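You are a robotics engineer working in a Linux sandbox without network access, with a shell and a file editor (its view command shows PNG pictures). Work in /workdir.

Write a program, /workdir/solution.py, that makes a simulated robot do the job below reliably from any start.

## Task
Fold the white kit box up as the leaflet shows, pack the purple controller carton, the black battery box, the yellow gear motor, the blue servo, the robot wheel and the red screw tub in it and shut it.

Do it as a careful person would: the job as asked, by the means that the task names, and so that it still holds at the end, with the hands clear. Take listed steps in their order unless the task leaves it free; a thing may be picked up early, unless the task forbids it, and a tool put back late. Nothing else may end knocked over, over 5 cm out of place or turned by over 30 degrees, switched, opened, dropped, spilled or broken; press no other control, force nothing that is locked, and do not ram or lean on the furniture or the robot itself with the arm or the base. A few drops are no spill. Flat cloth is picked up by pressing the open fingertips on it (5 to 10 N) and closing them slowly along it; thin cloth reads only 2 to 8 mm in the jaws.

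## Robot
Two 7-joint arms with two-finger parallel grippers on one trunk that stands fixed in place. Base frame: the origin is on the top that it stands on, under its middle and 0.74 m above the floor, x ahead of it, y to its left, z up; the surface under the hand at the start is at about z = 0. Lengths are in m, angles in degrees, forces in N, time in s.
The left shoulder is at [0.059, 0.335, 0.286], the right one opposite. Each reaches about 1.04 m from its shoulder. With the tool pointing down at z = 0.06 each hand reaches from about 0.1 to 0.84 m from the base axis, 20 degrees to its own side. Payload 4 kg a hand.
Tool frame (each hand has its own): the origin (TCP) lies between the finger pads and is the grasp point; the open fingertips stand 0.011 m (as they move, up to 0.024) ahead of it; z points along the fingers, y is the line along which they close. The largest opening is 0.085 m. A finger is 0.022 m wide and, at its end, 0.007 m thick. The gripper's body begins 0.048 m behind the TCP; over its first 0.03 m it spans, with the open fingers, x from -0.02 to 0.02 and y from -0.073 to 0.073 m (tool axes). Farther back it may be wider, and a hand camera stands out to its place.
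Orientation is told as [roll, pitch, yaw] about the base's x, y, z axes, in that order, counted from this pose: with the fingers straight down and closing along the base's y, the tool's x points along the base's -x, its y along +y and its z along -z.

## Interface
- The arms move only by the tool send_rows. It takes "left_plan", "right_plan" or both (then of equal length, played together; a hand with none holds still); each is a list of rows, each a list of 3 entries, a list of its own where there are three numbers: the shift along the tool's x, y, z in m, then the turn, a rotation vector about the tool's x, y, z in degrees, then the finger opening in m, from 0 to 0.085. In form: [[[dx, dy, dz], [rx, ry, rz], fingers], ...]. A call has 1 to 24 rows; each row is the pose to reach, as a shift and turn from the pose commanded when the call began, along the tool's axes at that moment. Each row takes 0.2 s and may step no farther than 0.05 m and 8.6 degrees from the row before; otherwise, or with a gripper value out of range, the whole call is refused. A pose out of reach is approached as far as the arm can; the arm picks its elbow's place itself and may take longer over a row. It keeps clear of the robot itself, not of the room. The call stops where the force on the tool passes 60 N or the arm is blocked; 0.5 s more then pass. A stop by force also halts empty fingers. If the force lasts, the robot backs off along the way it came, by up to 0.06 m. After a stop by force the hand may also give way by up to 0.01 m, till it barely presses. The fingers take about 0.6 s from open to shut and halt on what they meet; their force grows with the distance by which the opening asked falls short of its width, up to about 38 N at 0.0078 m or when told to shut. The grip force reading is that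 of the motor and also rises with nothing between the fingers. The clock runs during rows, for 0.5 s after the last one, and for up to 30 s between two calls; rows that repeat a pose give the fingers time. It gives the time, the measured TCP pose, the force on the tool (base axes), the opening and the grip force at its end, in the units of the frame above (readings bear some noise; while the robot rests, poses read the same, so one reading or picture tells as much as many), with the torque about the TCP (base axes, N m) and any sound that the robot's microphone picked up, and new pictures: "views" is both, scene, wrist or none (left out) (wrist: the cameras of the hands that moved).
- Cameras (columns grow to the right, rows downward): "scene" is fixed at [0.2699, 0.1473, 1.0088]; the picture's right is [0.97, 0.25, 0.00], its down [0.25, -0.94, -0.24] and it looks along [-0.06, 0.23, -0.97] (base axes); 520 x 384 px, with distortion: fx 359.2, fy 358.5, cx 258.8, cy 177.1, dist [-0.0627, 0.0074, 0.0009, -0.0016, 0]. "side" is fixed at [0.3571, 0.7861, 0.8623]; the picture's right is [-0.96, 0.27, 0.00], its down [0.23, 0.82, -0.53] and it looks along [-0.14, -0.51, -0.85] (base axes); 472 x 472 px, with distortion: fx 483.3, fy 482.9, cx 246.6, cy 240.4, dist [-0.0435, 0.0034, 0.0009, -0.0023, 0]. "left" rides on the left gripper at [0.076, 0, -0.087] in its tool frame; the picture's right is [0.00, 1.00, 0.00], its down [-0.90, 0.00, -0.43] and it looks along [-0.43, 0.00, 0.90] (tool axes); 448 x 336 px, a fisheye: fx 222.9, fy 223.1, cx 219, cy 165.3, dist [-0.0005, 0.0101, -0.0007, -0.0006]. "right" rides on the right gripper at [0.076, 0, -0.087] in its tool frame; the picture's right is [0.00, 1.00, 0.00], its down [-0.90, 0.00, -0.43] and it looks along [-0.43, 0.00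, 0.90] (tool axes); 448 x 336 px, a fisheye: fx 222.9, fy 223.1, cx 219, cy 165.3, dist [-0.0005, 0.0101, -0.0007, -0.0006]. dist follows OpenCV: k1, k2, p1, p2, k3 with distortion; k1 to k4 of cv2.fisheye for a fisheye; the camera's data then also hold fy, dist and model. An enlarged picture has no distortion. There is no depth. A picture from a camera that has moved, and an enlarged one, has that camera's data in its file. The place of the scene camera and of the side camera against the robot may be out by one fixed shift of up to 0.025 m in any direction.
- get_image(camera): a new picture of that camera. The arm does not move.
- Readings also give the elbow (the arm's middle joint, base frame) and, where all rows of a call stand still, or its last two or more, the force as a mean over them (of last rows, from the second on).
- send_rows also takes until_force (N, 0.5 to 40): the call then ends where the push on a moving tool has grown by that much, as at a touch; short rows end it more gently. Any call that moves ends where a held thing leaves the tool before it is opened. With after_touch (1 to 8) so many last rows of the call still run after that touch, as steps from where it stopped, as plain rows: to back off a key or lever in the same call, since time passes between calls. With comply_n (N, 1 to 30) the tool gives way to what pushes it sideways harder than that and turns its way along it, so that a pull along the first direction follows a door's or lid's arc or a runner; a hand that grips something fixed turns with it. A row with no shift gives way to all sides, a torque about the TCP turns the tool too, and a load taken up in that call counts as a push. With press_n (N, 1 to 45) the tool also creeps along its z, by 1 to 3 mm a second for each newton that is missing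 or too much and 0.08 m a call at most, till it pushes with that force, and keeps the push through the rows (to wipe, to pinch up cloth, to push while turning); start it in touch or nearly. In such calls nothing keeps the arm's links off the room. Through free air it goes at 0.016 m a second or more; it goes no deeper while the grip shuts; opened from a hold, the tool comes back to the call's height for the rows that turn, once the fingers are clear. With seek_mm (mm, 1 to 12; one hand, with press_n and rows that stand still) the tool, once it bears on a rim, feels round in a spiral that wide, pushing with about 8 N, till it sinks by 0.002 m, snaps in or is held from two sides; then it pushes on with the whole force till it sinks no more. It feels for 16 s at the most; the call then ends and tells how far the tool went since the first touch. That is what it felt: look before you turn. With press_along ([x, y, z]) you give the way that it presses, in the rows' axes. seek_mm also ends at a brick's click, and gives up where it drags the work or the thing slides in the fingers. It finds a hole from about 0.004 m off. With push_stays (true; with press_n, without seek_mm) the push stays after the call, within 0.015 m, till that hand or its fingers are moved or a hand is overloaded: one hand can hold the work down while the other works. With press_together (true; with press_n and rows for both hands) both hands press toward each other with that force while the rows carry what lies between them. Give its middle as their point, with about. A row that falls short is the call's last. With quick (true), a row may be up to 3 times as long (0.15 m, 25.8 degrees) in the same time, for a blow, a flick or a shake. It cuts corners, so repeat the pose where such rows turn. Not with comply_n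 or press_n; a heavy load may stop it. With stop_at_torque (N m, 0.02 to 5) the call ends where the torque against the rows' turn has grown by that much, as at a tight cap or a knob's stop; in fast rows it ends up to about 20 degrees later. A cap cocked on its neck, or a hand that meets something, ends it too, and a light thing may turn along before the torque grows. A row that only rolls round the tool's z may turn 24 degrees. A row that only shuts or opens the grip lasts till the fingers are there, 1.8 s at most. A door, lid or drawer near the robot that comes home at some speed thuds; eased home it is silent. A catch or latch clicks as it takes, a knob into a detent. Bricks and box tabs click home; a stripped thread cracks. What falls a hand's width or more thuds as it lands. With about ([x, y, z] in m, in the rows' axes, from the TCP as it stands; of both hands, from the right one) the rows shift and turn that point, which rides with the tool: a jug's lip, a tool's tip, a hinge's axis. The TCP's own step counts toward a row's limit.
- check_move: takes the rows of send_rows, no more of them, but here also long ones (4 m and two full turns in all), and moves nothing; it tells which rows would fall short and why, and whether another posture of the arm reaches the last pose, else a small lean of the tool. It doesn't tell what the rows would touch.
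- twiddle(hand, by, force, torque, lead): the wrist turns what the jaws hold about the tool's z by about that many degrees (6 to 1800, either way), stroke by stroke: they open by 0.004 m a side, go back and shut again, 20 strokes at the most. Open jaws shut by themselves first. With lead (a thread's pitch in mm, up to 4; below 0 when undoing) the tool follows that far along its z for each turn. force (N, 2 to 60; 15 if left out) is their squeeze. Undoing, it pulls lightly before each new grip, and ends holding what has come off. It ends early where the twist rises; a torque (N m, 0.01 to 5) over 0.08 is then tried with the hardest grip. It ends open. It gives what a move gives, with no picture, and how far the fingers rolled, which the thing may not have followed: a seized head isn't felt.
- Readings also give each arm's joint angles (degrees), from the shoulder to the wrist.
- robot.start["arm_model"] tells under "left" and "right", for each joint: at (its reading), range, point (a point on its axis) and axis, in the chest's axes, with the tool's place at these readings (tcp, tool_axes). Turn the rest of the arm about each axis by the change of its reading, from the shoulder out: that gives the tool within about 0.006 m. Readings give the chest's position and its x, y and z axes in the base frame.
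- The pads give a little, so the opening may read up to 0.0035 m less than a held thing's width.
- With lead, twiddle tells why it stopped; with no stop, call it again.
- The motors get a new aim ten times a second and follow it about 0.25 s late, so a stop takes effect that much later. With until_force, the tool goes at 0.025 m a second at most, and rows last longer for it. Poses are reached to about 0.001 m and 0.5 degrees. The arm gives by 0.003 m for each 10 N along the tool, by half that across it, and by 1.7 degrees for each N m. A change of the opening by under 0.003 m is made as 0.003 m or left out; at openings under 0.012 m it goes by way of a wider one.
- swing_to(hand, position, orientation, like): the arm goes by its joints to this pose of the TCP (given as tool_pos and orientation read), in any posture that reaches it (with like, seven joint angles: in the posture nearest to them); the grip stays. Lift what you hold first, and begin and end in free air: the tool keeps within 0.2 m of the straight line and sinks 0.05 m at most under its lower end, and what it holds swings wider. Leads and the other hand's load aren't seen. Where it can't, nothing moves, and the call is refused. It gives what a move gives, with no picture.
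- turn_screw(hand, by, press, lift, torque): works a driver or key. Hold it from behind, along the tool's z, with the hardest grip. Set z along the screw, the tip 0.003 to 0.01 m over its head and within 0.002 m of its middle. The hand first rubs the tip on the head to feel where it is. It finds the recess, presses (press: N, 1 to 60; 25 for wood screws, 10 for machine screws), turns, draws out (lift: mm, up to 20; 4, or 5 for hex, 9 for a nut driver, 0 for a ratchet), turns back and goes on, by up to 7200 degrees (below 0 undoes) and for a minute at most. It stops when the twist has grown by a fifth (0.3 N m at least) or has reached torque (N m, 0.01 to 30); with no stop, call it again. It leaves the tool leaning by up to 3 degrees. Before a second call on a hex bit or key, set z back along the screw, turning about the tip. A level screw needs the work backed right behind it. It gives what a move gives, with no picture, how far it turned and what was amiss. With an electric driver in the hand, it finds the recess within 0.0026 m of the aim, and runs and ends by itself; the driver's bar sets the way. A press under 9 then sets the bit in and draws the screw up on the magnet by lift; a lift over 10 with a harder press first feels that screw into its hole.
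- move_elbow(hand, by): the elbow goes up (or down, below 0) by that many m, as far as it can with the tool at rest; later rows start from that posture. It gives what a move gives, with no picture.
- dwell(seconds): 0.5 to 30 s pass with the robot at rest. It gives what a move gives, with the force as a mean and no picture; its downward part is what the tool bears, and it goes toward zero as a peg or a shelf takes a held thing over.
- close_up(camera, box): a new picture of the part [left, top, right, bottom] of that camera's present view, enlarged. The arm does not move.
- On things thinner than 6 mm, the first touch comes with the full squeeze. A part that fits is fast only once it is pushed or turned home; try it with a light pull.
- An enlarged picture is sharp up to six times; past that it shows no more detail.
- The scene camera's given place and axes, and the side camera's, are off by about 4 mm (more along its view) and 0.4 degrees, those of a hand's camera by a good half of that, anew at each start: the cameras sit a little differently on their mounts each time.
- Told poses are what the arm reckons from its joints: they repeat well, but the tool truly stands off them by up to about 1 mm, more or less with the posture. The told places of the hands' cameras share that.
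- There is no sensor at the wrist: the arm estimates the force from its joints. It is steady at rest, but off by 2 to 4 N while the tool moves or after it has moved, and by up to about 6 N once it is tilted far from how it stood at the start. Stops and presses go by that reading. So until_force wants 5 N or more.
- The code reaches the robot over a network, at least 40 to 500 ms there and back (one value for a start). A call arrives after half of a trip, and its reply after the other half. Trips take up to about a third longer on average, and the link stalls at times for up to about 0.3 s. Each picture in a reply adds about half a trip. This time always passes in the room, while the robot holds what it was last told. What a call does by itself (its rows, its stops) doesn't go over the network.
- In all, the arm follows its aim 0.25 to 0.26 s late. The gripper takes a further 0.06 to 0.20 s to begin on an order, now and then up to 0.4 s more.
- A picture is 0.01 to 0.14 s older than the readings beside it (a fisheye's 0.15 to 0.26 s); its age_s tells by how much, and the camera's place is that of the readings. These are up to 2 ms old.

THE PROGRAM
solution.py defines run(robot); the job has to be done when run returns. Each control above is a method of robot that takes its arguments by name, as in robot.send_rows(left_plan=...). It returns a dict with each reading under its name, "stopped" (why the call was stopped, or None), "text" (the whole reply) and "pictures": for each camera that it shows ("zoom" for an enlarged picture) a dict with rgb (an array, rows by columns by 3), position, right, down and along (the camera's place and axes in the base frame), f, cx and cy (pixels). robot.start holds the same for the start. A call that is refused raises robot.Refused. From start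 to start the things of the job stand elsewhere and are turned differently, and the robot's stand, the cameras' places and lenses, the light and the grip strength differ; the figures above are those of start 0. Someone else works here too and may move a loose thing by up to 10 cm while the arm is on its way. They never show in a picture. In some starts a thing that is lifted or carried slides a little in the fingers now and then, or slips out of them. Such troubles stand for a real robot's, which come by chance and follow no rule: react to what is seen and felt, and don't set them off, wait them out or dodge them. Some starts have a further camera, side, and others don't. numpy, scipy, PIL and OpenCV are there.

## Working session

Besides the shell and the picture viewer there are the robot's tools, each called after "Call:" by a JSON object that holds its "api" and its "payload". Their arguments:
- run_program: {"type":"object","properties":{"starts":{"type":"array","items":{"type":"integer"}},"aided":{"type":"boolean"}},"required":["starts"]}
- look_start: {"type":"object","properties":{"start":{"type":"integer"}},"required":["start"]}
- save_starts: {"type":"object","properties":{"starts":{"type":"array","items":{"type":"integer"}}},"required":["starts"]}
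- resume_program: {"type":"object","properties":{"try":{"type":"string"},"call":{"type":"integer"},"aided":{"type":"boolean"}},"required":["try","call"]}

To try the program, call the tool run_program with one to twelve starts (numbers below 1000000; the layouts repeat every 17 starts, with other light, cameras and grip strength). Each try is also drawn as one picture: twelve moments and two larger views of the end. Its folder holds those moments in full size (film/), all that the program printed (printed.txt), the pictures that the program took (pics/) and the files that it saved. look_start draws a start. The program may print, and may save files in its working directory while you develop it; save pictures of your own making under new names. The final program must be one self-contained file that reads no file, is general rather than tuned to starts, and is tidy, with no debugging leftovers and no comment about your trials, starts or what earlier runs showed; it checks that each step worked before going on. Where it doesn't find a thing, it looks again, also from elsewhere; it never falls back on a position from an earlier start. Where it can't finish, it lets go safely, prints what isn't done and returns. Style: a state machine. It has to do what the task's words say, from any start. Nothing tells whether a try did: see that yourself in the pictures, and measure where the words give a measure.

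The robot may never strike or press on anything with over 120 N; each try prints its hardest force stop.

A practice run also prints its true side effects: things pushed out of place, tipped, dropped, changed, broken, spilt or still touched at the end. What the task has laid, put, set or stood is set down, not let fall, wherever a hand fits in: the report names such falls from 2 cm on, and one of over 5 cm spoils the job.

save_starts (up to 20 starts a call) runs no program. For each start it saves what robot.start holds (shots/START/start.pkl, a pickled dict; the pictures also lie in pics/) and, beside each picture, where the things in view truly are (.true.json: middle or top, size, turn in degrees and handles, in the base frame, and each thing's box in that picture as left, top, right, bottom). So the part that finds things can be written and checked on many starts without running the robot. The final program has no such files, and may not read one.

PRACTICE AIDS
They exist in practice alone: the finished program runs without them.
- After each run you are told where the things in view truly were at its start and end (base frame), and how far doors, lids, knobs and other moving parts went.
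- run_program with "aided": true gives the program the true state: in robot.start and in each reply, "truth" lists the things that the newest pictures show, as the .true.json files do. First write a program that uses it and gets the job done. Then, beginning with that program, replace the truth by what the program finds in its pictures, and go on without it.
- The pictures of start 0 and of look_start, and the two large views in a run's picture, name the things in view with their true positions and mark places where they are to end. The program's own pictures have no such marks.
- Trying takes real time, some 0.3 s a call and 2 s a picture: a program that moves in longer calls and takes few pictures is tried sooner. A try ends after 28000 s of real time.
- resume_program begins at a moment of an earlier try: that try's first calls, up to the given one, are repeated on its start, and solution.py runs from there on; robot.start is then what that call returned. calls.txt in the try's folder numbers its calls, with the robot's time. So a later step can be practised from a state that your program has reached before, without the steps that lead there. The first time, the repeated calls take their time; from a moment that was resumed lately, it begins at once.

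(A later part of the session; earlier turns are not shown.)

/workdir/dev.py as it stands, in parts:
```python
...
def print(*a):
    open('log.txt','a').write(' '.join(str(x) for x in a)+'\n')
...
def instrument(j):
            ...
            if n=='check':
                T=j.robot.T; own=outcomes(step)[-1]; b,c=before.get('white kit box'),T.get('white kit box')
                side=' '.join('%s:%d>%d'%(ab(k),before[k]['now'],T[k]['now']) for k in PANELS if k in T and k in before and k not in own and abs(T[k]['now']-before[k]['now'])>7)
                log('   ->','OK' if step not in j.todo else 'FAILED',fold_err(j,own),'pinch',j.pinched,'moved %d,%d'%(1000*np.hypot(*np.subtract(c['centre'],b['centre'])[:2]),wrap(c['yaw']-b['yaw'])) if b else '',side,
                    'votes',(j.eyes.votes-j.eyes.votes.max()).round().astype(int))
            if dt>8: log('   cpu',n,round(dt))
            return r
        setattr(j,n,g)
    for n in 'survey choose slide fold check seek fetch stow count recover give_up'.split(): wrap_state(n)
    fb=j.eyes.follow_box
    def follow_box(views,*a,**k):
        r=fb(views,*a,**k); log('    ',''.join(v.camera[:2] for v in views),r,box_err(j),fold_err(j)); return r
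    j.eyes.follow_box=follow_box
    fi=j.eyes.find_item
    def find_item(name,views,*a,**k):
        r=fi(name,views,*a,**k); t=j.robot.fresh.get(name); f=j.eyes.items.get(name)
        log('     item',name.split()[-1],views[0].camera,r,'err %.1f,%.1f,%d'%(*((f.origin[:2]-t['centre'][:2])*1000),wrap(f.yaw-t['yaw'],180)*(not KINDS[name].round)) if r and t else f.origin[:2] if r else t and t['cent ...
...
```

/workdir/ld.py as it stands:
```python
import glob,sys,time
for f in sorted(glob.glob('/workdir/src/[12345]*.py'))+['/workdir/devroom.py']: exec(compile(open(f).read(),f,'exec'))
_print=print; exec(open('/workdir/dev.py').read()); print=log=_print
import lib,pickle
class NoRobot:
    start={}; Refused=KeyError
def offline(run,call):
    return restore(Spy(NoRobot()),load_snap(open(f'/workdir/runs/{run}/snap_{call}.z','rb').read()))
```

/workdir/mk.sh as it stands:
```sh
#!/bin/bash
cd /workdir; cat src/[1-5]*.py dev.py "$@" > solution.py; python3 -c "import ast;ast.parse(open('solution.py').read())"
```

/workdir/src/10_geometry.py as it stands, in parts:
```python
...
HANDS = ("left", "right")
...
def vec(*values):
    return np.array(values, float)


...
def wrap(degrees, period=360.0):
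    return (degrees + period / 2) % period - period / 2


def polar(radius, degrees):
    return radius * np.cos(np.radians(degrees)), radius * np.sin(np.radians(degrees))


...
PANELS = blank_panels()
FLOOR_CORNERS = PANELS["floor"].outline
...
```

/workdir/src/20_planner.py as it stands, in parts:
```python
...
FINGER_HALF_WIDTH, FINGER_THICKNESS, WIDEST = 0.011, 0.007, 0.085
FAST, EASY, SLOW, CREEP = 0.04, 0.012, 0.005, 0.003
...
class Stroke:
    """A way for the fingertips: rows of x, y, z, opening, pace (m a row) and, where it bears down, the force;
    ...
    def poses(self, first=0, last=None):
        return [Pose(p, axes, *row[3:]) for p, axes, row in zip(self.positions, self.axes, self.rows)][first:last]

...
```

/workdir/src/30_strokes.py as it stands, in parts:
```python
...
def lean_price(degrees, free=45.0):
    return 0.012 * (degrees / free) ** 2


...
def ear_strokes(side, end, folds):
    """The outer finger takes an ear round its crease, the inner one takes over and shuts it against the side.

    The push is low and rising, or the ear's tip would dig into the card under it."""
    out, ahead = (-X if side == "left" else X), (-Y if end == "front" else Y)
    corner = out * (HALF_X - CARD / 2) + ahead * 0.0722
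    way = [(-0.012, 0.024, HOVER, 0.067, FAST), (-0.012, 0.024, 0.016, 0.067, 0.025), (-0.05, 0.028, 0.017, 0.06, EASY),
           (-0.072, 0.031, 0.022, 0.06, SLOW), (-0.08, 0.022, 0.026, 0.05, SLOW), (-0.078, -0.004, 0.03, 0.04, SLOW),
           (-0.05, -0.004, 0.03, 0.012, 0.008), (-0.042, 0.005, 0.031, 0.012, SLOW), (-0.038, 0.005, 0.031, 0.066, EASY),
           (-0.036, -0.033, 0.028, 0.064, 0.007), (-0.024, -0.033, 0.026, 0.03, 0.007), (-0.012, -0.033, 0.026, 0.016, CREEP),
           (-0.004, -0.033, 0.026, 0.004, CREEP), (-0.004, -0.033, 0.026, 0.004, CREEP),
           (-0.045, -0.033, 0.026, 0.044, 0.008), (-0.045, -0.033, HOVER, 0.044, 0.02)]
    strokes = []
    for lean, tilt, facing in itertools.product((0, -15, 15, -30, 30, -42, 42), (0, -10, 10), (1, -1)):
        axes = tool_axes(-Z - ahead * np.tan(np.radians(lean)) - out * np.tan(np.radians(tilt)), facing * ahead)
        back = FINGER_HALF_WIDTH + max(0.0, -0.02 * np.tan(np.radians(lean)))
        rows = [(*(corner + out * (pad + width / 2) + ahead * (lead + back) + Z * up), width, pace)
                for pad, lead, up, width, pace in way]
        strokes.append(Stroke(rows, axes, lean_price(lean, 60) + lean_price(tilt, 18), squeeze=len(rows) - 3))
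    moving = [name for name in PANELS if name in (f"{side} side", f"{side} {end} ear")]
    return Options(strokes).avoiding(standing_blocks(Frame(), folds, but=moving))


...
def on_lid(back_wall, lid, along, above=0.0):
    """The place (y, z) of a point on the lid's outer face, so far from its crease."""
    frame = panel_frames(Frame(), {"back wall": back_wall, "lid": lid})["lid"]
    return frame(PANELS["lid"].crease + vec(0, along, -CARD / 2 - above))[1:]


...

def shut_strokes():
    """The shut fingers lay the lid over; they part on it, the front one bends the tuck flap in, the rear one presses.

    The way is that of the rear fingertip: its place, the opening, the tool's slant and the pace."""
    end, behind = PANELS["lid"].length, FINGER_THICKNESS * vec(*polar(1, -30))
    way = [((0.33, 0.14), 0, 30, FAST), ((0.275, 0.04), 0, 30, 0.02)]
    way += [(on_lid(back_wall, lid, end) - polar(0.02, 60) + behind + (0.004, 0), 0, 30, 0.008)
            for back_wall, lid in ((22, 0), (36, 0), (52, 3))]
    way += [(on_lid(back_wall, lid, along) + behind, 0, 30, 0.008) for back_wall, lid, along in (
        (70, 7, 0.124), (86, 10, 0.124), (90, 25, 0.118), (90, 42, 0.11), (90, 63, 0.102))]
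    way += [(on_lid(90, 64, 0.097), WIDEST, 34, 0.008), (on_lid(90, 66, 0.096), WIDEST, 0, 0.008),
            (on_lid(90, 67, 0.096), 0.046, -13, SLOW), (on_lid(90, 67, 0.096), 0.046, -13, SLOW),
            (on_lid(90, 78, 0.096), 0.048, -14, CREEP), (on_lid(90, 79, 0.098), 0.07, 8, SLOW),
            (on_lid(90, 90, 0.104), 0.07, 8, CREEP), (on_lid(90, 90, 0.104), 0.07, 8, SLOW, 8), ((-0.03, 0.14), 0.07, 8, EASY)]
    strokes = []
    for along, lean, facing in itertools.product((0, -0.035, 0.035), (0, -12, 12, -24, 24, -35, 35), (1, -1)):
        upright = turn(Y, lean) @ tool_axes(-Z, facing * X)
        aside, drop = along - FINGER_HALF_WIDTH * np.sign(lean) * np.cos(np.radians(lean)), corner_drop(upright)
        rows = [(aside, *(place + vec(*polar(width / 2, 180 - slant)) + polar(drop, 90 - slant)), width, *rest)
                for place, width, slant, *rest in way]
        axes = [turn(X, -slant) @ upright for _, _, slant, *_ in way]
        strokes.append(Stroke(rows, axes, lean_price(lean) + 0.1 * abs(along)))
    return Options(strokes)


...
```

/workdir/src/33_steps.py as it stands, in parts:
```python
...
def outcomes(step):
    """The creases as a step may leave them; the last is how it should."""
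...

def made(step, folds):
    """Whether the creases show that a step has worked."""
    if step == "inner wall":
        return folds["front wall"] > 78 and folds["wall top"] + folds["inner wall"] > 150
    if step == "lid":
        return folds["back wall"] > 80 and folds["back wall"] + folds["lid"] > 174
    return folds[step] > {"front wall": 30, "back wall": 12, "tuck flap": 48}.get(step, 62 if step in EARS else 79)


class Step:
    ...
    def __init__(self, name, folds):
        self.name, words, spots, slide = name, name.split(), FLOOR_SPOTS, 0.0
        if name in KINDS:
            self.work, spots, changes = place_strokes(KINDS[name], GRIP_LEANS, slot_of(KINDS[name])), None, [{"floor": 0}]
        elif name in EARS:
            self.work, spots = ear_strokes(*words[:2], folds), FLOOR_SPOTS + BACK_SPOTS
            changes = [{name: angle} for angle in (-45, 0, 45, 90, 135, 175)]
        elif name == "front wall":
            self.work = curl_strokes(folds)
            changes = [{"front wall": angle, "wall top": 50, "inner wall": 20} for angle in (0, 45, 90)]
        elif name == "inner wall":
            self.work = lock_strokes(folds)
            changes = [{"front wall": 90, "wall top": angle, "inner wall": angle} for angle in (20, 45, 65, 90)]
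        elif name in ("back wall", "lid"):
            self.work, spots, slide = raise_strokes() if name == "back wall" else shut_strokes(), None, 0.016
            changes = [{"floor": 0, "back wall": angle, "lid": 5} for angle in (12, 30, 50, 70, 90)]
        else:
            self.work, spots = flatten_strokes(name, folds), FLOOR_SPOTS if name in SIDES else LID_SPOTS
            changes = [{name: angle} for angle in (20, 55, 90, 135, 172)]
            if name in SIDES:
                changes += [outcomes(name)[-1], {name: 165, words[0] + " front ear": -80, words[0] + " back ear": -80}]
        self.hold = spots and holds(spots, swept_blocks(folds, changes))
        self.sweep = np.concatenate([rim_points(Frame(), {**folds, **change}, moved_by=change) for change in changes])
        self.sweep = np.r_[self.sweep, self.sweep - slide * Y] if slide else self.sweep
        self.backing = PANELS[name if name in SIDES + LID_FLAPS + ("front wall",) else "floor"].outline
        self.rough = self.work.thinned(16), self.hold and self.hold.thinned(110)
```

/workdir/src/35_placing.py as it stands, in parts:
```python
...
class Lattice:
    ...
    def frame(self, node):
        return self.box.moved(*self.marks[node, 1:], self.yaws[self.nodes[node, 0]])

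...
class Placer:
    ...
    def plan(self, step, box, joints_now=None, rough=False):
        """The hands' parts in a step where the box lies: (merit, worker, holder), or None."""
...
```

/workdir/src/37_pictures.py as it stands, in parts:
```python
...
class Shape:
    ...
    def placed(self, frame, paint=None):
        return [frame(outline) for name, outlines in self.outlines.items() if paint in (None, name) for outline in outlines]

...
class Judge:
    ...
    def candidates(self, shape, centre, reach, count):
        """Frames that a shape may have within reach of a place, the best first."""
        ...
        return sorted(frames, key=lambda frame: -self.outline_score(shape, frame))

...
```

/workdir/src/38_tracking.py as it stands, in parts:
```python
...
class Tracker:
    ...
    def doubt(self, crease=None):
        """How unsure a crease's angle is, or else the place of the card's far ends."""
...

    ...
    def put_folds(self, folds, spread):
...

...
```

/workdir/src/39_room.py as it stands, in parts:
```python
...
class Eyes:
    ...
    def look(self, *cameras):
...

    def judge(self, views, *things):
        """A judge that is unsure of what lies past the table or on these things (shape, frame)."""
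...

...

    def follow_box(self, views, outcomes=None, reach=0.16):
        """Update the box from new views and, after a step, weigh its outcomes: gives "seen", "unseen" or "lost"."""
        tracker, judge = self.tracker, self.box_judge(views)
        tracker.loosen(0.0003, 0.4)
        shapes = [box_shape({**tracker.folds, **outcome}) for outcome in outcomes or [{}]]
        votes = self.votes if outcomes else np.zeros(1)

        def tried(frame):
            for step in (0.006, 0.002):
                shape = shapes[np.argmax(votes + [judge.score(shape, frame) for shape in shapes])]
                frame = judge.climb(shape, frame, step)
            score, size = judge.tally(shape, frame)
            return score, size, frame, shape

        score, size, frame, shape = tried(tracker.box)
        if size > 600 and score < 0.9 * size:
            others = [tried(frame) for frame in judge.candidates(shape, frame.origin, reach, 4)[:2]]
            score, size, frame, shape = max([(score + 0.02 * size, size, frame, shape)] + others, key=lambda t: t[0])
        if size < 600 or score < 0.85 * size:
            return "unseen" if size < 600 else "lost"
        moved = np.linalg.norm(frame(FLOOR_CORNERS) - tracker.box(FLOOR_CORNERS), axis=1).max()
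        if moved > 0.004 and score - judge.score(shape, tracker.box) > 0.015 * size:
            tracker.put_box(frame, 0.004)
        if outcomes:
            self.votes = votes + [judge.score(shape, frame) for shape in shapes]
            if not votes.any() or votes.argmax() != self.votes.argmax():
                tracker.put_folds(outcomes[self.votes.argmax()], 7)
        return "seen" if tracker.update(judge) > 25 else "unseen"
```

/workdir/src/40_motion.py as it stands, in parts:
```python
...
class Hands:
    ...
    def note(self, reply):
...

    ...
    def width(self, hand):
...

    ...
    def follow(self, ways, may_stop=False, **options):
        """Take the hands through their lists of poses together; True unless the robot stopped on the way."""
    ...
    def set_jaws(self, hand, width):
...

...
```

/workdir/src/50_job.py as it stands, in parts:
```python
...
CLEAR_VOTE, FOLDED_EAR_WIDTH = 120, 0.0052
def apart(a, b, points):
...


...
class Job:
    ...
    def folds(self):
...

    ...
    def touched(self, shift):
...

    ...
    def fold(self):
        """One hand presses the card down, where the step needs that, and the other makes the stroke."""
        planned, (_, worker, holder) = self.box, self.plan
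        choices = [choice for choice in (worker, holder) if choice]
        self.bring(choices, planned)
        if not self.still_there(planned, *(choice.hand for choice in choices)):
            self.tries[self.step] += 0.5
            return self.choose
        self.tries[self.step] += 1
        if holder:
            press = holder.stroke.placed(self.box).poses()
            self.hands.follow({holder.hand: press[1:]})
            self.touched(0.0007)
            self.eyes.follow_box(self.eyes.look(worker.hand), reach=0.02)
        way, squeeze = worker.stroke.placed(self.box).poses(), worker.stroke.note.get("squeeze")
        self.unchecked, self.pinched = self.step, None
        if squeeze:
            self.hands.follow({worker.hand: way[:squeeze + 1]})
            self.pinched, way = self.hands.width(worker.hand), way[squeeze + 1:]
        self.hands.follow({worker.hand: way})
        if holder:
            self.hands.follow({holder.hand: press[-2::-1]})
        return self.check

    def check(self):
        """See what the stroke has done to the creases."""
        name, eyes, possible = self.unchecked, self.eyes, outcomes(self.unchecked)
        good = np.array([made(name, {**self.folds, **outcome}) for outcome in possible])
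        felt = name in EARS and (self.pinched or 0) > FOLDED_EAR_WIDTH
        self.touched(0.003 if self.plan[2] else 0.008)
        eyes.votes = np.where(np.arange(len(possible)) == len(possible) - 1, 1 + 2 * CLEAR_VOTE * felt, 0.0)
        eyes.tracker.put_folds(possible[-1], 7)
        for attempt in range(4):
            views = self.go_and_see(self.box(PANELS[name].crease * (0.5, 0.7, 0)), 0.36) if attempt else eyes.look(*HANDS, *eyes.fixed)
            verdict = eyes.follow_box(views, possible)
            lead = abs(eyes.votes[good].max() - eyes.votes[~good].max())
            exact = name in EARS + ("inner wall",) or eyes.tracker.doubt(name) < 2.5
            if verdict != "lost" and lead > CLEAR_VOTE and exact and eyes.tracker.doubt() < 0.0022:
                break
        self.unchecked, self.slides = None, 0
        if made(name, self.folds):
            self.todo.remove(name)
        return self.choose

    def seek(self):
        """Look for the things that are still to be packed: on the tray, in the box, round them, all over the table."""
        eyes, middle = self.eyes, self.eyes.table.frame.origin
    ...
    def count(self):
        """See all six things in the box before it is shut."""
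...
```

```bash
cd /workdir && cp -r src src_bak2 && python3 - <<'P'
def sub(p,a,b,n=1):
    p='/workdir/src/'+p; s=open(p).read(); assert s.count(a)>=1,(p,a); open(p,'w').write(s.replace(a,b))
sub('30_strokes.py','(0, -15, 15, -30, 30, -42, 42), (0, -10, 10), (1, -1)):','(0, -12, 15, 28, 40), (0, -10, 10), (1, -1)):')
sub('30_strokes.py','back = FINGER_HALF_WIDTH + max(0.0, -0.02 * np.tan(np.radians(lean)))','back = FINGER_HALF_WIDTH + max(0.0, -0.026 * np.tan(np.radians(lean)))')
sub('30_strokes.py','lean_price(lean, 60) + lean_price(tilt, 18), squeeze=len(rows) - 3)','lean_price(lean, 60 if lean > 0 else 25) + lean_price(tilt, 18), pause=len(rows) - 2)')
sub('30_strokes.py','''def shut_strokes():
    """The shut fingers lay the lid over; they part on it, the front one bends the tuck flap in, the rear one presses.

    The way is that of the rear fingertip: its place, the opening, the tool's slant and the pace."""
    end, behind = PANELS["lid"].length, FINGER_THICKNESS * vec(*polar(1, -30))
    way = [((0.33, 0.14), 0, 30, FAST), ((0.275, 0.04), 0, 30, 0.02)]
    way += [(on_lid(back_wall, lid, end) - polar(0.02, 60) + behind + (0.004, 0), 0, 30, 0.008)
            for back_wall, lid in ((22, 0), (36, 0), (52, 3))]
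    way += [(on_lid(back_wall, lid, along) + behind, 0, 30, 0.008) for back_wall, lid, along in (
        (70, 7, 0.124), (86, 10, 0.124), (90, 25, 0.118), (90, 42, 0.11), (90, 63, 0.102))]
''','''def shut_strokes(folds):
    """The shut fingers lay the lid over; they part on it, the front one bends the tuck flap in, the rear one presses.

    The way is that of the rear fingertip: its place, the opening, the tool's slant and the pace. It begins well under
    the lid's end, for a finger at the very end would push the light box along."""
    rest, behind = np.clip(folds["back wall"] + 0.7 * folds.get("lid", 0), 11, 26), vec(*polar(FINGER_THICKNESS, -30))
    way = [(on_lid(back_wall, lid, PANELS["lid"].length) - polar(0.023, 90 - slant) + behind + (0.004, 0), 0, slant, 0.008)
           for back_wall, lid, slant in ((rest - 1, 0, 38), (rest + 12, 0, 38), (42, 1, 35), (54, 3, 30))]
    way = [((0.33, 0.14), 0, 38, FAST), (way[0][0] + (0.024, 0), 0, 38, 0.02)] + way
    way += [(on_lid(back_wall, lid, along) + behind, 0, 30, 0.008) for back_wall, lid, along in (
        (70, 7, 0.124), (86, 10, 0.124), (90, 25, 0.118), (90, 42, 0.11), (90, 63, 0.102))]
''')
sub('30_strokes.py','strokes.append(Stroke(rows, axes, lean_price(lean) + 0.1 * abs(along)))','strokes.append(Stroke(rows, axes, lean_price(lean) + 0.1 * abs(along), pause=9))')
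sub('33_steps.py','else shut_strokes(), None','else shut_strokes(folds), None')
sub('33_steps.py','''def made(step, folds):''','''HALF_SHUT = [{"back wall": back_wall, "lid": lid}
             for back_wall, lid in ((20, 0), (50, 3), (70, 5), (65, 25), (72, 45), (80, 35), (88, 25))]


def made(step, folds):''')
sub('39_room.py','''    def follow_box(self, views''','''    def expect(self, outcomes, head_start=1.0):
        """Take the last of a step's outcomes to be so, till the votes of the pictures overtake it."""
        self.votes = np.r_[np.zeros(len(outcomes) - 1), head_start]
        self.tracker.put_folds(outcomes[-1], 7)

    def follow_box(self, views''')
sub('39_room.py','if not votes.any() or votes.argmax() != self.votes.argmax():','if votes.argmax() != self.votes.argmax():')
sub('39_room.py','''            others = [tried(frame) for frame in judge.candidates(shape, frame.origin, reach, 4)[:2]]
''','''            frames = judge.candidates(shape, frame.origin, reach, 8)
            others = [tried(frame) for frame in frames if abs(wrap(frame.yaw - tracker.box.yaw)) < 100][:2]
''')
sub('39_room.py','others = [tried(frame) for frame in frames if abs(wrap(frame.yaw - tracker.box.yaw)) < 100][:2]','others = map(tried, [frame for frame in frames if abs(wrap(frame.yaw - tracker.box.yaw)) < 100][:2])')
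sub('39_room.py','max([(score + 0.02 * size, size, frame, shape)] + others, key','max([(score + 0.02 * size, size, frame, shape), *others], key')
sub('50_job.py','''        way, squeeze = worker.stroke.placed(self.box).poses(), worker.stroke.note.get("squeeze")
        self.unchecked, self.pinched = self.step, None
        if squeeze:
            self.hands.follow({worker.hand: way[:squeeze + 1]})
            self.pinched, way = self.hands.width(worker.hand), way[squeeze + 1:]
        self.hands.follow({worker.hand: way})
        if holder:
            self.hands.follow({holder.hand: press[-2::-1]})
        return self.check
''','''        way, pause = worker.stroke.placed(self.box).poses(), worker.stroke.note.get("pause", 0)
        self.unchecked, self.pinched = self.step, None
        self.hands.follow({worker.hand: way[:pause]})
        self.pinched = self.hands.width(worker.hand)
        if self.step == "lid":
            return self.shut
        self.hands.follow({worker.hand: way[pause:]})
        if holder:
            self.hands.follow({holder.hand: press[-2::-1]})
        return self.check

    def shut(self):
        """With the lid upright, see how far the box has slid: go on from there, or let the lid back."""
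        planned, worker = self.box, self.plan[1]
        pause = worker.stroke.note["pause"]
        self.touched(0.006)
        self.eyes.expect(HALF_SHUT)
        verdict = self.eyes.follow_box(self.eyes.look(*HANDS, *self.eyes.fixed), HALF_SHUT, 0.1)
        box = self.box if verdict == "seen" and self.eyes.tracker.doubt() < 0.004 else planned
        if verdict == "lost" or apart(planned, self.box, FLOOR_CORNERS) > 0.035:
            self.hands.follow({worker.hand: worker.stroke.placed(planned).poses()[pause - 1::-1]})
        else:
            self.hands.follow({worker.hand: worker.stroke.placed(box).poses(pause)})
        return self.check
''')
sub('50_job.py','''        eyes.votes = np.where(np.arange(len(possible)) == len(possible) - 1, 1 + 2 * CLEAR_VOTE * felt, 0.0)
        eyes.tracker.put_folds(possible[-1], 7)
''','''        eyes.expect(possible, 1 + 2 * CLEAR_VOTE * felt)
''')
sub('50_job.py','''        if made(name, self.folds):
            self.todo.remove(name)
        return self.choose
''','''        if made(name, self.folds):
            self.todo.remove(name)
        else:
            self.hands.set_jaws(self.plan[1].hand, WIDEST)
        return self.choose
''')
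sub('dev.py'.replace('dev.py','../dev.py'),"'survey choose slide fold check","'survey choose slide fold shut check")
P
sed -i 's/if st in(.CHECK.,.STOW.)/if st in("CHECK","STOW","SHUT")/' F.sh
./mk.sh && python3 - <<'P'
exec(open('/workdir/ld.py').read())
s=shut_strokes({'back wall':15}).strokes[0]; print(s.rows.round(3)[:12])
P
```

```text
[[ 0.     0.33   0.14   0.     0.04   0.   ]
 [ 0.     0.284  0.026  0.     0.02   0.   ]
 [ 0.     0.26   0.026  0.     0.008  0.   ]
 [ 0.     0.245  0.067  0.     0.008  0.   ]
 [ 0.     0.215  0.11   0.     0.008  0.   ]
 [ 0.     0.182  0.139  0.     0.008  0.   ]
 [ 0.     0.127  0.168  0.     0.008  0.   ]
 [ 0.     0.072  0.174  0.     0.008  0.   ]
 [ 0.     0.031  0.158  0.     0.008  0.   ]
 [ 0.     0.007  0.133  0.     0.008  0.   ]
 [ 0.    -0.01   0.098  0.     0.008  0.   ]
 [ 0.    -0.048  0.121  0.085  0.008  0.   ]]
```

```bash
cd /workdir && sed -i 's/pause=9))/pause=8))/' src/30_strokes.py && ./mk.sh
```

```text
(no output)
```

Call:
{"api": "run_program", "payload": {"starts": [17,22,24,26,27,29], "aided": true}}

```text
start 17: the program ran to its end; ended at 552 s after 262 calls; force stops 0; side effects: none; picture: runs/042_start17/film.png
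truly, at the start (base frame, m): white kit box middle [0.23, 0.247, 0.001], turned 134.0 degrees; purple controller carton middle [0.495, 0.463, 0.013], turned -139.0 degrees; white kit box inside top [0.229, 0.246, 0.002], turned 134.0 degrees; black battery box middle [0.428, 0.405, 0.013], turned -142.0 degrees; yellow gear motor middle [0.446, 0.52, 0.014], turned -138.0 degrees; blue servo middle [0.38, 0.462, 0.012], turned -141.0 degrees; robot wheel middle [0.397, 0.578, 0.013], turned -137.0 degrees; red screw tub middle [0.33, 0.521, 0.014], turned -140.0 degrees; box leaflet middle [0.326, -0.022, 0.133], turned -143.0 degrees; goods tray middle [0.413, 0.492, 0.005], turned -140.0 degrees; white kit box left side middle [0.319, 0.155, 0.001], turned to 0.0 degrees (shut 90.0, open 0.0); white kit box left back ear middle [0.246, 0.086, 0.001], turned to 0.0 degrees (shut 90.0, open 0.0); white kit box inner wall middle [0.345, 0.357, 0.001], turned to -0.0 degrees (shut 90.0, open 0.0); white kit box wall top middle [0.324, 0.337, 0.001], turned to -0.0 degrees (shut 90.0, open 0.0); white kit box left front ear middle [0.392, 0.226, 0.001], turned to -0.0 degrees (shut 90.0, open 0.0); white kit box left lid wing middle [0.167, 0.022, 0.001], turned to 0.0 degrees (shut 90.0, open 0.0)
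truly, at the end (base frame, m): white kit box middle [-0.18, -0.322, 0.001], turned 41.0 degrees; purple controller carton middle [0.495, 0.463, 0.013], turned -139.0 degrees; white kit box inside top [-0.181, -0.321, 0.002], turned 41.0 degrees; black battery box middle [0.428, 0.405, 0.013], turned -142.0 degrees; yellow gear motor middle [0.446, 0.52, 0.014], turned -138.0 degrees; blue servo middle [0.38, 0.462, 0.012], turned -141.0 degrees; robot wheel middle [0.397, 0.578, 0.013], turned -137.0 degrees; red screw tub middle [0.33, 0.521, 0.014], turned -140.0 degrees; white kit box left back ear middle [-0.282, -0.318, 0.029], turned to 95.6 degrees (shut 90.0, open 0.0); white kit box left side middle [-0.258, -0.389, 0.028], turned to 87.1 degrees (shut 90.0, open 0.0); white kit box left front ear middle [-0.189, -0.424, 0.029], turned to 92.3 degrees (shut 90.0, open 0.0); white kit box back wall middle [-0.246, -0.246, 0.001], turned to -0.2 degrees (shut 90.0, open 0.0); white kit box right back ear middle [-0.17, -0.221, 0.029], turned to 93.4 degrees (shut 90.0, open 0.0); white kit box left lid wing middle [-0.402, -0.246, 0.001], turned to 0.1 degrees (shut 90.0, open 0.0); white kit box front wall middle [-0.114, -0.399, 0.001], turned to 0.1 degrees (shut 90.0, open 0.0); white kit box lid middle [-0.31, -0.172, 0.001], turned to 0.1 degrees (shut 90.0, open 0.0)
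truly, parts that move: white kit box left side turns from 90 (shut) to 0 (open) degrees: 0 at the start, 0 to 164.4 on the way, 87.1 at the end; white kit box left back ear turns from 90 (shut) to 0 (open) degrees: 0 at the start, -80.1 to 172 on the way, 95.6 at the end; white kit box inner wall turns from 90 (shut) to 0 (open) degrees: -0 at the start, -0 to -0 on the way, -0 at the end; white kit box wall top turns from 90 (shut) to 0 (open) degrees: -0 at the start, -0 to -0 on the way, -0 at the end; white kit box left front ear turns from 90 (shut) to 0 (open) degrees: -0 at the start, -73.9 to 172 on the way, 92.3 at the end; white kit box left lid wing turns from 90 (shut) to 0 (open) degrees: 0 at the start, 0 to 0.1 on the way, 0.1 at the end; white kit box front wall turns from 90 (shut) to 0 (open) degrees: -0 at the start, -0 to 0.5 on the way, 0.1 at the end; white kit box right front ear turns from 90 (shut) to 0 (open) degrees: -0 at the start, -76.1 to 172 on the way, 92.5 at the end

start 22: the program ran to its end; ended at 41 s after 33 calls; force stops 0; side effects: none; picture: runs/042_start22/film.png
truly, at the start (base frame, m): white kit box middle [0.138, 0.11, 0.001], turned 126.0 degrees; purple controller carton middle [0.389, 0.397, 0.013], turned -139.0 degrees; white kit box inside top [0.137, 0.109, 0.002], turned 126.0 degrees; black battery box middle [0.322, 0.341, 0.013], turned -142.0 degrees; yellow gear motor middle [0.34, 0.456, 0.014], turned -138.0 degrees; blue servo middle [0.274, 0.397, 0.012], turned -141.0 degrees; robot wheel middle [0.291, 0.514, 0.013], turned -137.0 degrees; red screw tub middle [0.224, 0.457, 0.014], turned -140.0 degrees; box leaflet middle [0.319, -0.067, 0.133], turned -143.0 degrees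; goods tray middle [0.307, 0.427, 0.005], turned -140.0 degrees; white kit box left front ear middle [0.295, 0.067, 0.001], turned to -0.0 degrees (shut 90.0, open 0.0); white kit box left side middle [0.213, 0.007, 0.001], turned to 0.0 degrees (shut 90.0, open 0.0); yellow polishing cloth middle [0.554, 0.238, 0.018], its own corners [[0.592, 0.172, 0.001], [0.662, 0.221, 0.007], [0.478, 0.282, 0.001], [0.459, 0.156, 0.001]], 29% lying open; white kit box wall top middle [0.243, 0.186, 0.001], turned to -0.0 degrees (shut 90.0, open 0.0); white kit box inner wall middle [0.266, 0.203, 0.001], turned to -0.0 degrees (shut 90.0, open 0.0); white kit box front wall middle [0.22, 0.169, 0.001], turned to -0.0 degrees (shut 90.0, open 0.0)
truly, at the end (base frame, m): white kit box middle [0.138, 0.11, 0.001], turned 126.0 degrees; purple controller carton middle [0.389, 0.397, 0.013], turned -139.0 degrees; white kit box inside top [0.137, 0.109, 0.002], turned 126.0 degrees; black battery box middle [0.322, 0.341, 0.013], turned -142.0 degrees; yellow gear motor middle [0.34, 0.456, 0.014], turned -138.0 degrees; blue servo middle [0.274, 0.397, 0.012], turned -141.0 degrees; robot wheel middle [0.291, 0.514, 0.013], turned -137.0 degrees; red screw tub middle [0.224, 0.457, 0.014], turned -140.0 degrees; white kit box inner wall middle [0.266, 0.203, 0.001], turned to -0.0 degrees (shut 90.0, open 0.0); white kit box wall top middle [0.243, 0.186, 0.001], turned to -0.0 degrees (shut 90.0, open 0.0); white kit box front wall middle [0.22, 0.169, 0.001], turned to -0.0 degrees (shut 90.0, open 0.0); white kit box right front ear middle [0.145, 0.273, 0.001], turned to -0.0 degrees (shut 90.0, open 0.0); goods tray middle [0.307, 0.427, 0.005], turned -140.0 degrees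; white kit box left front ear middle [0.295, 0.067, 0.001], turned to -0.0 degrees (shut 90.0, open 0.0); white kit box right side middle [0.063, 0.213, 0.001], turned to 0.0 degrees (shut 90.0, open 0.0); yellow polishing cloth middle [0.554, 0.238, 0.018], its own corners [[0.592, 0.172, 0.001], [0.662, 0.221, 0.007], [0.478, 0.282, 0.001], [0.459, 0.156, 0.001]], 29% lying open
truly, parts that move: white kit box left front ear turns from 90 (shut) to 0 (open) degrees: -0 at the start, -0 to -0 on the way, -0 at the end; white kit box left side turns from 90 (shut) to 0 (open) degrees: 0 at the start, 0 to 0 on the way, 0 at the end; white kit box wall top turns from 90 (shut) to 0 (open) degrees: -0 at the start, -0 to -0 on the way, -0 at the end; white kit box inner wall turns from 90 (shut) to 0 (open) degrees: -0 at the start, -0 to -0 on the way, -0 at the end; white kit box front wall turns from 90 (shut) to 0 (open) degrees: -0 at the start, -0 to -0 on the way, -0 at the end; white kit box left back ear turns from 90 (shut) to 0 (open) degrees: 0 at the start, 0 to 0 on the way, 0 at the end; white kit box back wall turns from 90 (shut) to 0 (open) degrees: -0 at the start, -0 to -0 on the way, -0 at the end; white kit box right side turns from 90 (shut) to 0 (open) degrees: 0 at the start, 0 to 0 on the way, 0 at the end

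start 24: the program ran to its end; ended at 608 s after 307 calls; force stops 0; side effects: none; picture: runs/042_start24/film.png
truly, at the start (base frame, m): white kit box middle [0.288, 0.365, 0.001], turned 143.0 degrees; purple controller carton middle [0.616, 0.633, 0.013], turned -127.0 degrees; white kit box inside top [0.288, 0.365, 0.002], turned 143.0 degrees; black battery box middle [0.562, 0.563, 0.013], turned -130.0 degrees; yellow gear motor middle [0.555, 0.679, 0.014], turned -126.0 degrees; blue servo middle [0.503, 0.608, 0.012], turned -129.0 degrees; robot wheel middle [0.495, 0.726, 0.013], turned -125.0 degrees; red screw tub middle [0.441, 0.656, 0.014], turned -128.0 degrees; goods tray middle [0.528, 0.645, 0.005], turned -128.0 degrees; box leaflet middle [0.524, 0.168, 0.133], turned -137.0 degrees; white kit box inner wall middle [0.384, 0.492, 0.001], turned to -0.0 degrees (shut 90.0, open 0.0); white kit box wall top middle [0.367, 0.469, 0.001], turned to -0.0 degrees (shut 90.0, open 0.0); white kit box front wall middle [0.35, 0.446, 0.001], turned to -0.0 degrees (shut 90.0, open 0.0); white kit box left lid wing middle [0.26, 0.133, 0.001], turned to 0.0 degrees (shut 90.0, open 0.0); white kit box right front ear middle [0.248, 0.523, 0.001], turned to -0.0 degrees (shut 90.0, open 0.0); white kit box left back ear middle [0.329, 0.208, 0.001], turned to 0.0 degrees (shut 90.0, open 0.0)
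truly, at the end (base frame, m): white kit box middle [0.2, 0.01, 0.001], turned -113.0 degrees; purple controller carton middle [0.616, 0.633, 0.013], turned -127.0 degrees; white kit box inside top [0.201, 0.009, 0.002], turned -113.0 degrees; black battery box middle [0.562, 0.563, 0.013], turned -130.0 degrees; yellow gear motor middle [0.555, 0.679, 0.014], turned -126.0 degrees; blue servo middle [0.503, 0.608, 0.012], turned -129.0 degrees; robot wheel middle [0.495, 0.726, 0.013], turned -125.0 degrees; red screw tub middle [0.441, 0.656, 0.014], turned -128.0 degrees; white kit box inner wall middle [0.096, 0.055, 0.044], turned to 90.5 degrees (shut 90.0, open 0.0); white kit box lid middle [0.352, -0.056, 0.084], turned to 7.9 degrees (shut 90.0, open 0.0); white kit box back wall middle [0.288, -0.028, 0.017], turned to 37.9 degrees (shut 90.0, open 0.0); white kit box wall top middle [0.084, 0.06, 0.021], turned to 13.0 degrees (shut 90.0, open 0.0); white kit box front wall middle [0.108, 0.049, 0.01], turned to 20.8 degrees (shut 90.0, open 0.0); white kit box left front ear middle [0.172, 0.125, 0.04], turned to 92.8 degrees (shut 90.0, open 0.0); white kit box left back ear middle [0.303, 0.069, 0.039], turned to 92.2 degrees (shut 90.0, open 0.0); white kit box left lid wing middle [0.401, 0.052, 0.087], turned to 1.1 degrees (shut 90.0, open 0.0)
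truly, parts that move: white kit box inner wall turns from 90 (shut) to 0 (open) degrees: -0 at the start, -0.1 to 151.1 on the way, 90.5 at the end; white kit box wall top turns from 90 (shut) to 0 (open) degrees: -0 at the start, -4.5 to 41.7 on the way, 13 at the end; white kit box front wall turns from 90 (shut) to 0 (open) degrees: -0 at the start, -0 to 89.8 on the way, 20.8 at the end; white kit box left lid wing turns from 90 (shut) to 0 (open) degrees: 0 at the start, 0 to 1.2 on the way, 1.1 at the end; white kit box right front ear turns from 90 (shut) to 0 (open) degrees: -0 at the start, -75.7 to 172 on the way, 89.8 at the end; white kit box left back ear turns from 90 (shut) to 0 (open) degrees: 0 at the start, -59.9 to 172 on the way, 92.2 at the end; white kit box back wall turns from 90 (shut) to 0 (open) degrees: -0 at the start, -0.2 to 90.6 on the way, 37.9 at the end; white kit box left side turns from 90 (shut) to 0 (open) degrees: 0 at the start, 0 to 160.3 on the way, 51 at the end

start 26: the program ran to its end; ended at 208 s after 139 calls; force stops 0; side effects: none; picture: runs/042_start26/film.png
truly, at the start (base frame, m): white kit box middle [0.204, 0.225, 0.001], turned 144.0 degrees; purple controller carton middle [0.475, 0.446, 0.013], turned -140.0 degrees; white kit box inside top [0.203, 0.224, 0.002], turned 144.0 degrees; black battery box middle [0.407, 0.39, 0.013], turned -143.0 degrees; yellow gear motor middle [0.427, 0.504, 0.014], turned -139.0 degrees; blue servo middle [0.36, 0.447, 0.012], turned -142.0 degrees; robot wheel middle [0.379, 0.563, 0.013], turned -138.0 degrees; red screw tub middle [0.31, 0.507, 0.014], turned -141.0 degrees; box leaflet middle [0.382, 0.031, 0.133], turned -125.0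 degrees; white kit box left side middle [0.307, 0.149, 0.001], turned to 0.0 degrees (shut 90.0, open 0.0); white kit box left back ear middle [0.247, 0.069, 0.001], turned to 0.0 degrees (shut 90.0, open 0.0); white kit box left front ear middle [0.367, 0.231, 0.001], turned to -0.0 degrees (shut 90.0, open 0.0); white kit box left lid wing middle [0.179, -0.008, 0.001], turned to 0.0 degrees (shut 90.0, open 0.0); white kit box back wall middle [0.144, 0.144, 0.001], turned to -0.0 degrees (shut 90.0, open 0.0); goods tray middle [0.393, 0.477, 0.005], turned -141.0 degrees; white kit box front wall middle [0.264, 0.307, 0.001], turned to -0.0 degrees (shut 90.0, open 0.0)
truly, at the end (base frame, m): white kit box middle [0.037, 0.078, 0.001], turned 135.0 degrees; purple controller carton middle [0.475, 0.446, 0.013], turned -140.0 degrees; white kit box inside top [0.036, 0.078, 0.002], turned 135.0 degrees; black battery box middle [0.407, 0.39, 0.013], turned -143.0 degrees; yellow gear motor middle [0.427, 0.504, 0.014], turned -139.0 degrees; blue servo middle [0.36, 0.447, 0.012], turned -142.0 degrees; robot wheel middle [0.379, 0.563, 0.013], turned -138.0 degrees; red screw tub middle [0.31, 0.507, 0.014], turned -141.0 degrees; white kit box left front ear middle [0.139, 0.076, 0.029], turned to 92.3 degrees (shut 90.0, open 0.0); white kit box right side middle [-0.035, 0.152, 0.028], turned to 84.9 degrees (shut 90.0, open 0.0); white kit box left side middle [0.109, 0.005, 0.028], turned to 86.7 degrees (shut 90.0, open 0.0); white kit box right back ear middle [-0.115, 0.098, 0.026], turned to -38.8 degrees (shut 90.0, open 0.0); white kit box right front ear middle [0.021, 0.231, 0.026], turned to -35.7 degrees (shut 90.0, open 0.0); white kit box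 front wall middle [0.109, 0.149, 0.001], turned to 0.0 degrees (shut 90.0, open 0.0); white kit box wall top middle [0.13, 0.17, 0.001], turned to -0.0 degrees (shut 90.0, open 0.0); white kit box left back ear middle [0.055, -0.073, 0.026], turned to -39.5 degrees (shut 90.0, open 0.0)
truly, parts that move: white kit box left side turns from 90 (shut) to 0 (open) degrees: 0 at the start, 0 to 164.7 on the way, 86.7 at the end; white kit box left back ear turns from 90 (shut) to 0 (open) degrees: 0 at the start, -81.4 to 0.4 on the way, -39.5 at the end; white kit box left front ear turns from 90 (shut) to 0 (open) degrees: -0 at the start, -74.6 to 172 on the way, 92.3 at the end; white kit box left lid wing turns from 90 (shut) to 0 (open) degrees: 0 at the start, 0 to 0.1 on the way, 0.1 at the end; white kit box back wall turns from 90 (shut) to 0 (open) degrees: -0 at the start, -0 to 0.2 on the way, 0.2 at the end; white kit box front wall turns from 90 (shut) to 0 (open) degrees: -0 at the start, -0 to 0.2 on the way, 0 at the end; white kit box wall top turns from 90 (shut) to 0 (open) degrees: -0 at the start, -0 to -0 on the way, -0 at the end; white kit box inner wall turns from 90 (shut) to 0 (open) degrees: -0 at the start, -0 to -0 on the way, 0 at the end

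start 27: the program ran to its end; ended at 624 s after 340 calls; force stops 0; side effects: none; picture: runs/042_start27/film.png
truly, at the start (base frame, m): white kit box middle [0.141, 0.177, 0.001], turned -12.0 degrees; purple controller carton middle [0.115, -0.169, 0.013], turned 89.0 degrees; white kit box inside top [0.141, 0.178, 0.002], turned -12.0 degrees; black battery box middle [0.118, -0.081, 0.013], turned 86.0 degrees; yellow gear motor middle [0.191, -0.172, 0.014], turned 90.0 degrees; blue servo middle [0.192, -0.084, 0.012], turned 87.0 degrees; robot wheel middle [0.267, -0.175, 0.013], turned 91.0 degrees; red screw tub middle [0.27, -0.087, 0.014], turned 88.0 degrees; white kit box right side middle [0.265, 0.15, 0.001], turned to 0.0 degrees (shut 90.0, open 0.0); white kit box right front ear middle [0.244, 0.051, 0.001], turned to -0.0 degrees (shut 90.0, open 0.0); white kit box right back ear middle [0.286, 0.249, 0.001], turned to 0.0 degrees (shut 90.0, open 0.0); white kit box right lid wing middle [0.298, 0.35, 0.001], turned to 0.0 degrees (shut 90.0, open 0.0); white kit box front wall middle [0.119, 0.078, 0.001], turned to -0.0 degrees (shut 90.0, open 0.0); goods tray middle [0.193, -0.128, 0.005], turned 88.0 degrees
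truly, at the end (base frame, m): white kit box middle [0.241, 0.278, 0.001], turned 5.0 degrees; purple controller carton middle [0.289, 0.251, 0.011], turned -85.0 degrees; white kit box inside top [0.241, 0.279, 0.002], turned 5.0 degrees; black battery box middle [0.241, 0.313, 0.011], turned 95.0 degrees; yellow gear motor middle [0.191, -0.172, 0.014], turned 90.0 degrees; blue servo middle [0.285, 0.311, 0.01], turned -85.0 degrees; robot wheel middle [0.202, 0.246, 0.011], turned 19.0 degrees; red screw tub middle [0.198, 0.309, 0.012], turned 44.0 degrees; white kit box left back ear middle [0.162, 0.342, 0.028], turned to 92.1 degrees (shut 90.0, open 0.0); white kit box left side middle [0.14, 0.269, 0.028], turned to 89.1 degrees (shut 90.0, open 0.0); white kit box wall top middle [0.248, 0.206, 0.054], turned to 86.2 degrees (shut 90.0, open 0.0); white kit box inner wall middle [0.247, 0.209, 0.028], turned to 93.0 degrees (shut 90.0, open 0.0); white kit box front wall middle [0.248, 0.203, 0.028], turned to 89.5 degrees (shut 90.0, open 0.0); white kit box back wall middle [0.232, 0.379, 0.001], turned to 0.0 degrees (shut 90.0, open 0.0); white kit box right back ear middle [0.308, 0.355, 0.027], turned to 92.9 degrees (shut 90.0, open 0.0); white kit box right side middle [0.342, 0.287, 0.028], turned to 89.7 degrees (shut 90.0, open 0.0)
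truly, parts that move: white kit box right side turns from 90 (shut) to 0 (open) degrees: 0 at the start, 0 to 163.9 on the way, 89.7 at the end; white kit box right front ear turns from 90 (shut) to 0 (open) degrees: -0 at the start, -72.8 to 172 on the way, 89.6 at the end; white kit box right back ear turns from 90 (shut) to 0 (open) degrees: 0 at the start, -77.6 to 172 on the way, 92.9 at the end; white kit box right lid wing turns from 90 (shut) to 0 (open) degrees: 0 at the start, 0 to 172 on the way, 92.1 at the end; white kit box front wall turns from 90 (shut) to 0 (open) degrees: -0 at the start, -0 to 89.6 on the way, 89.5 at the end; white kit box back wall turns from 90 (shut) to 0 (open) degrees: -0 at the start, -0.2 to 0.3 on the way, 0 at the end; white kit box lid turns from 90 (shut) to 0 (open) degrees: 0 at the start, -0.2 to 0.2 on the way, 0 at the end; white kit box lid flap turns from 90 (shut) to 0 (open) degrees: 0 at the start, 0 to 66.9 on the way, 66.6 at the end

start 29: the program ran to its end; ended at 978 s after 481 calls; force stops 0; side effects: none; picture: runs/042_start29/film.png
truly, at the start (base frame, m): white kit box middle [0.108, 0.122, 0.001], turned 124.0 degrees; purple controller carton middle [0.405, 0.376, 0.013], turned -133.0 degrees; white kit box inside top [0.107, 0.121, 0.002], turned 124.0 degrees; black battery box middle [0.344, 0.313, 0.013], turned -136.0 degrees; yellow gear motor middle [0.35, 0.429, 0.014], turned -132.0 degrees; blue servo middle [0.291, 0.364, 0.012], turned -135.0 degrees; robot wheel middle [0.295, 0.482, 0.013], turned -131.0 degrees; red screw tub middle [0.234, 0.418, 0.014], turned -134.0 degrees; box leaflet middle [0.257, -0.102, 0.133], turned -146.0 degrees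; goods tray middle [0.32, 0.397, 0.005], turned -134.0 degrees; white kit box left front ear middle [0.264, 0.073, 0.001], turned to -0.0 degrees (shut 90.0, open 0.0); white kit box left side middle [0.18, 0.016, 0.001], turned to 0.0 degrees (shut 90.0, open 0.0); white kit box inner wall middle [0.24, 0.211, 0.001], turned to -0.0 degrees (shut 90.0, open 0.0); white kit box wall top middle [0.216, 0.195, 0.001], turned to -0.0 degrees (shut 90.0, open 0.0); white kit box front wall middle [0.192, 0.179, 0.001], turned to -0.0 degrees (shut 90.0, open 0.0); yellow polishing cloth middle [0.554, 0.238, 0.018], its own corners [[0.592, 0.172, 0.001], [0.662, 0.221, 0.007], [0.478, 0.282, 0.001], [0.459, 0.156, 0.001]], 29% lying open
truly, at the end (base frame, m): white kit box middle [-0.195, -0.014, 0.001], turned 76.0 degrees; purple controller carton middle [0.405, 0.376, 0.013], turned -133.0 degrees; white kit box inside top [-0.196, -0.013, 0.002], turned 76.0 degrees; black battery box middle [-0.227, -0.011, 0.011], turned -13.0 degrees; yellow gear motor middle [0.35, 0.429, 0.014], turned -132.0 degrees; blue servo middle [-0.217, 0.041, 0.01], turned -10.0 degrees; robot wheel middle [0.295, 0.482, 0.013], turned -131.0 degrees; red screw tub middle [0.234, 0.418, 0.014], turned -134.0 degrees; white kit box left side middle [-0.218, -0.112, 0.028], turned to 89.8 degrees (shut 90.0, open 0.0); white kit box wall top middle [-0.124, -0.031, 0.054], turned to 88.2 degrees (shut 90.0, open 0.0); box leaflet middle [0.257, -0.102, 0.133], turned -146.0 degrees; white kit box inner wall middle [-0.127, -0.03, 0.028], turned to 91.1 degrees (shut 90.0, open 0.0); white kit box front wall middle [-0.122, -0.031, 0.028], turned to 89.5 degrees (shut 90.0, open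 0.0); white kit box left back ear middle [-0.281, -0.068, 0.027], turned to 92.9 degrees (shut 90.0, open 0.0); white kit box back wall middle [-0.293, 0.01, 0.001], turned to 0.1 degrees (shut 90.0, open 0.0); white kit box right side middle [-0.171, 0.084, 0.028], turned to 90.0 degrees (shut 90.0, open 0.0)
truly, parts that move: white kit box left front ear turns from 90 (shut) to 0 (open) degrees: -0 at the start, -76.1 to 172 on the way, 89.6 at the end; white kit box left side turns from 90 (shut) to 0 (open) degrees: 0 at the start, 0 to 165.3 on the way, 89.8 at the end; white kit box inner wall turns from 90 (shut) to 0 (open) degrees: -0 at the start, -0 to 91.1 on the way, 91.1 at the end; white kit box wall top turns from 90 (shut) to 0 (open) degrees: -0 at the start, -0.1 to 101.2 on the way, 88.2 at the end; white kit box front wall turns from 90 (shut) to 0 (open) degrees: -0 at the start, -0 to 90.3 on the way, 89.5 at the end; white kit box back wall turns from 90 (shut) to 0 (open) degrees: -0 at the start, -0.5 to 0.3 on the way, 0.1 at the end; white kit box left back ear turns from 90 (shut) to 0 (open) degrees: 0 at the start, -82 to 172 on the way, 92.9 at the end; white kit box right side turns from 90 (shut) to 0 (open) degrees: 0 at the start, 0 to 164.2 on the way, 90 at the end
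```

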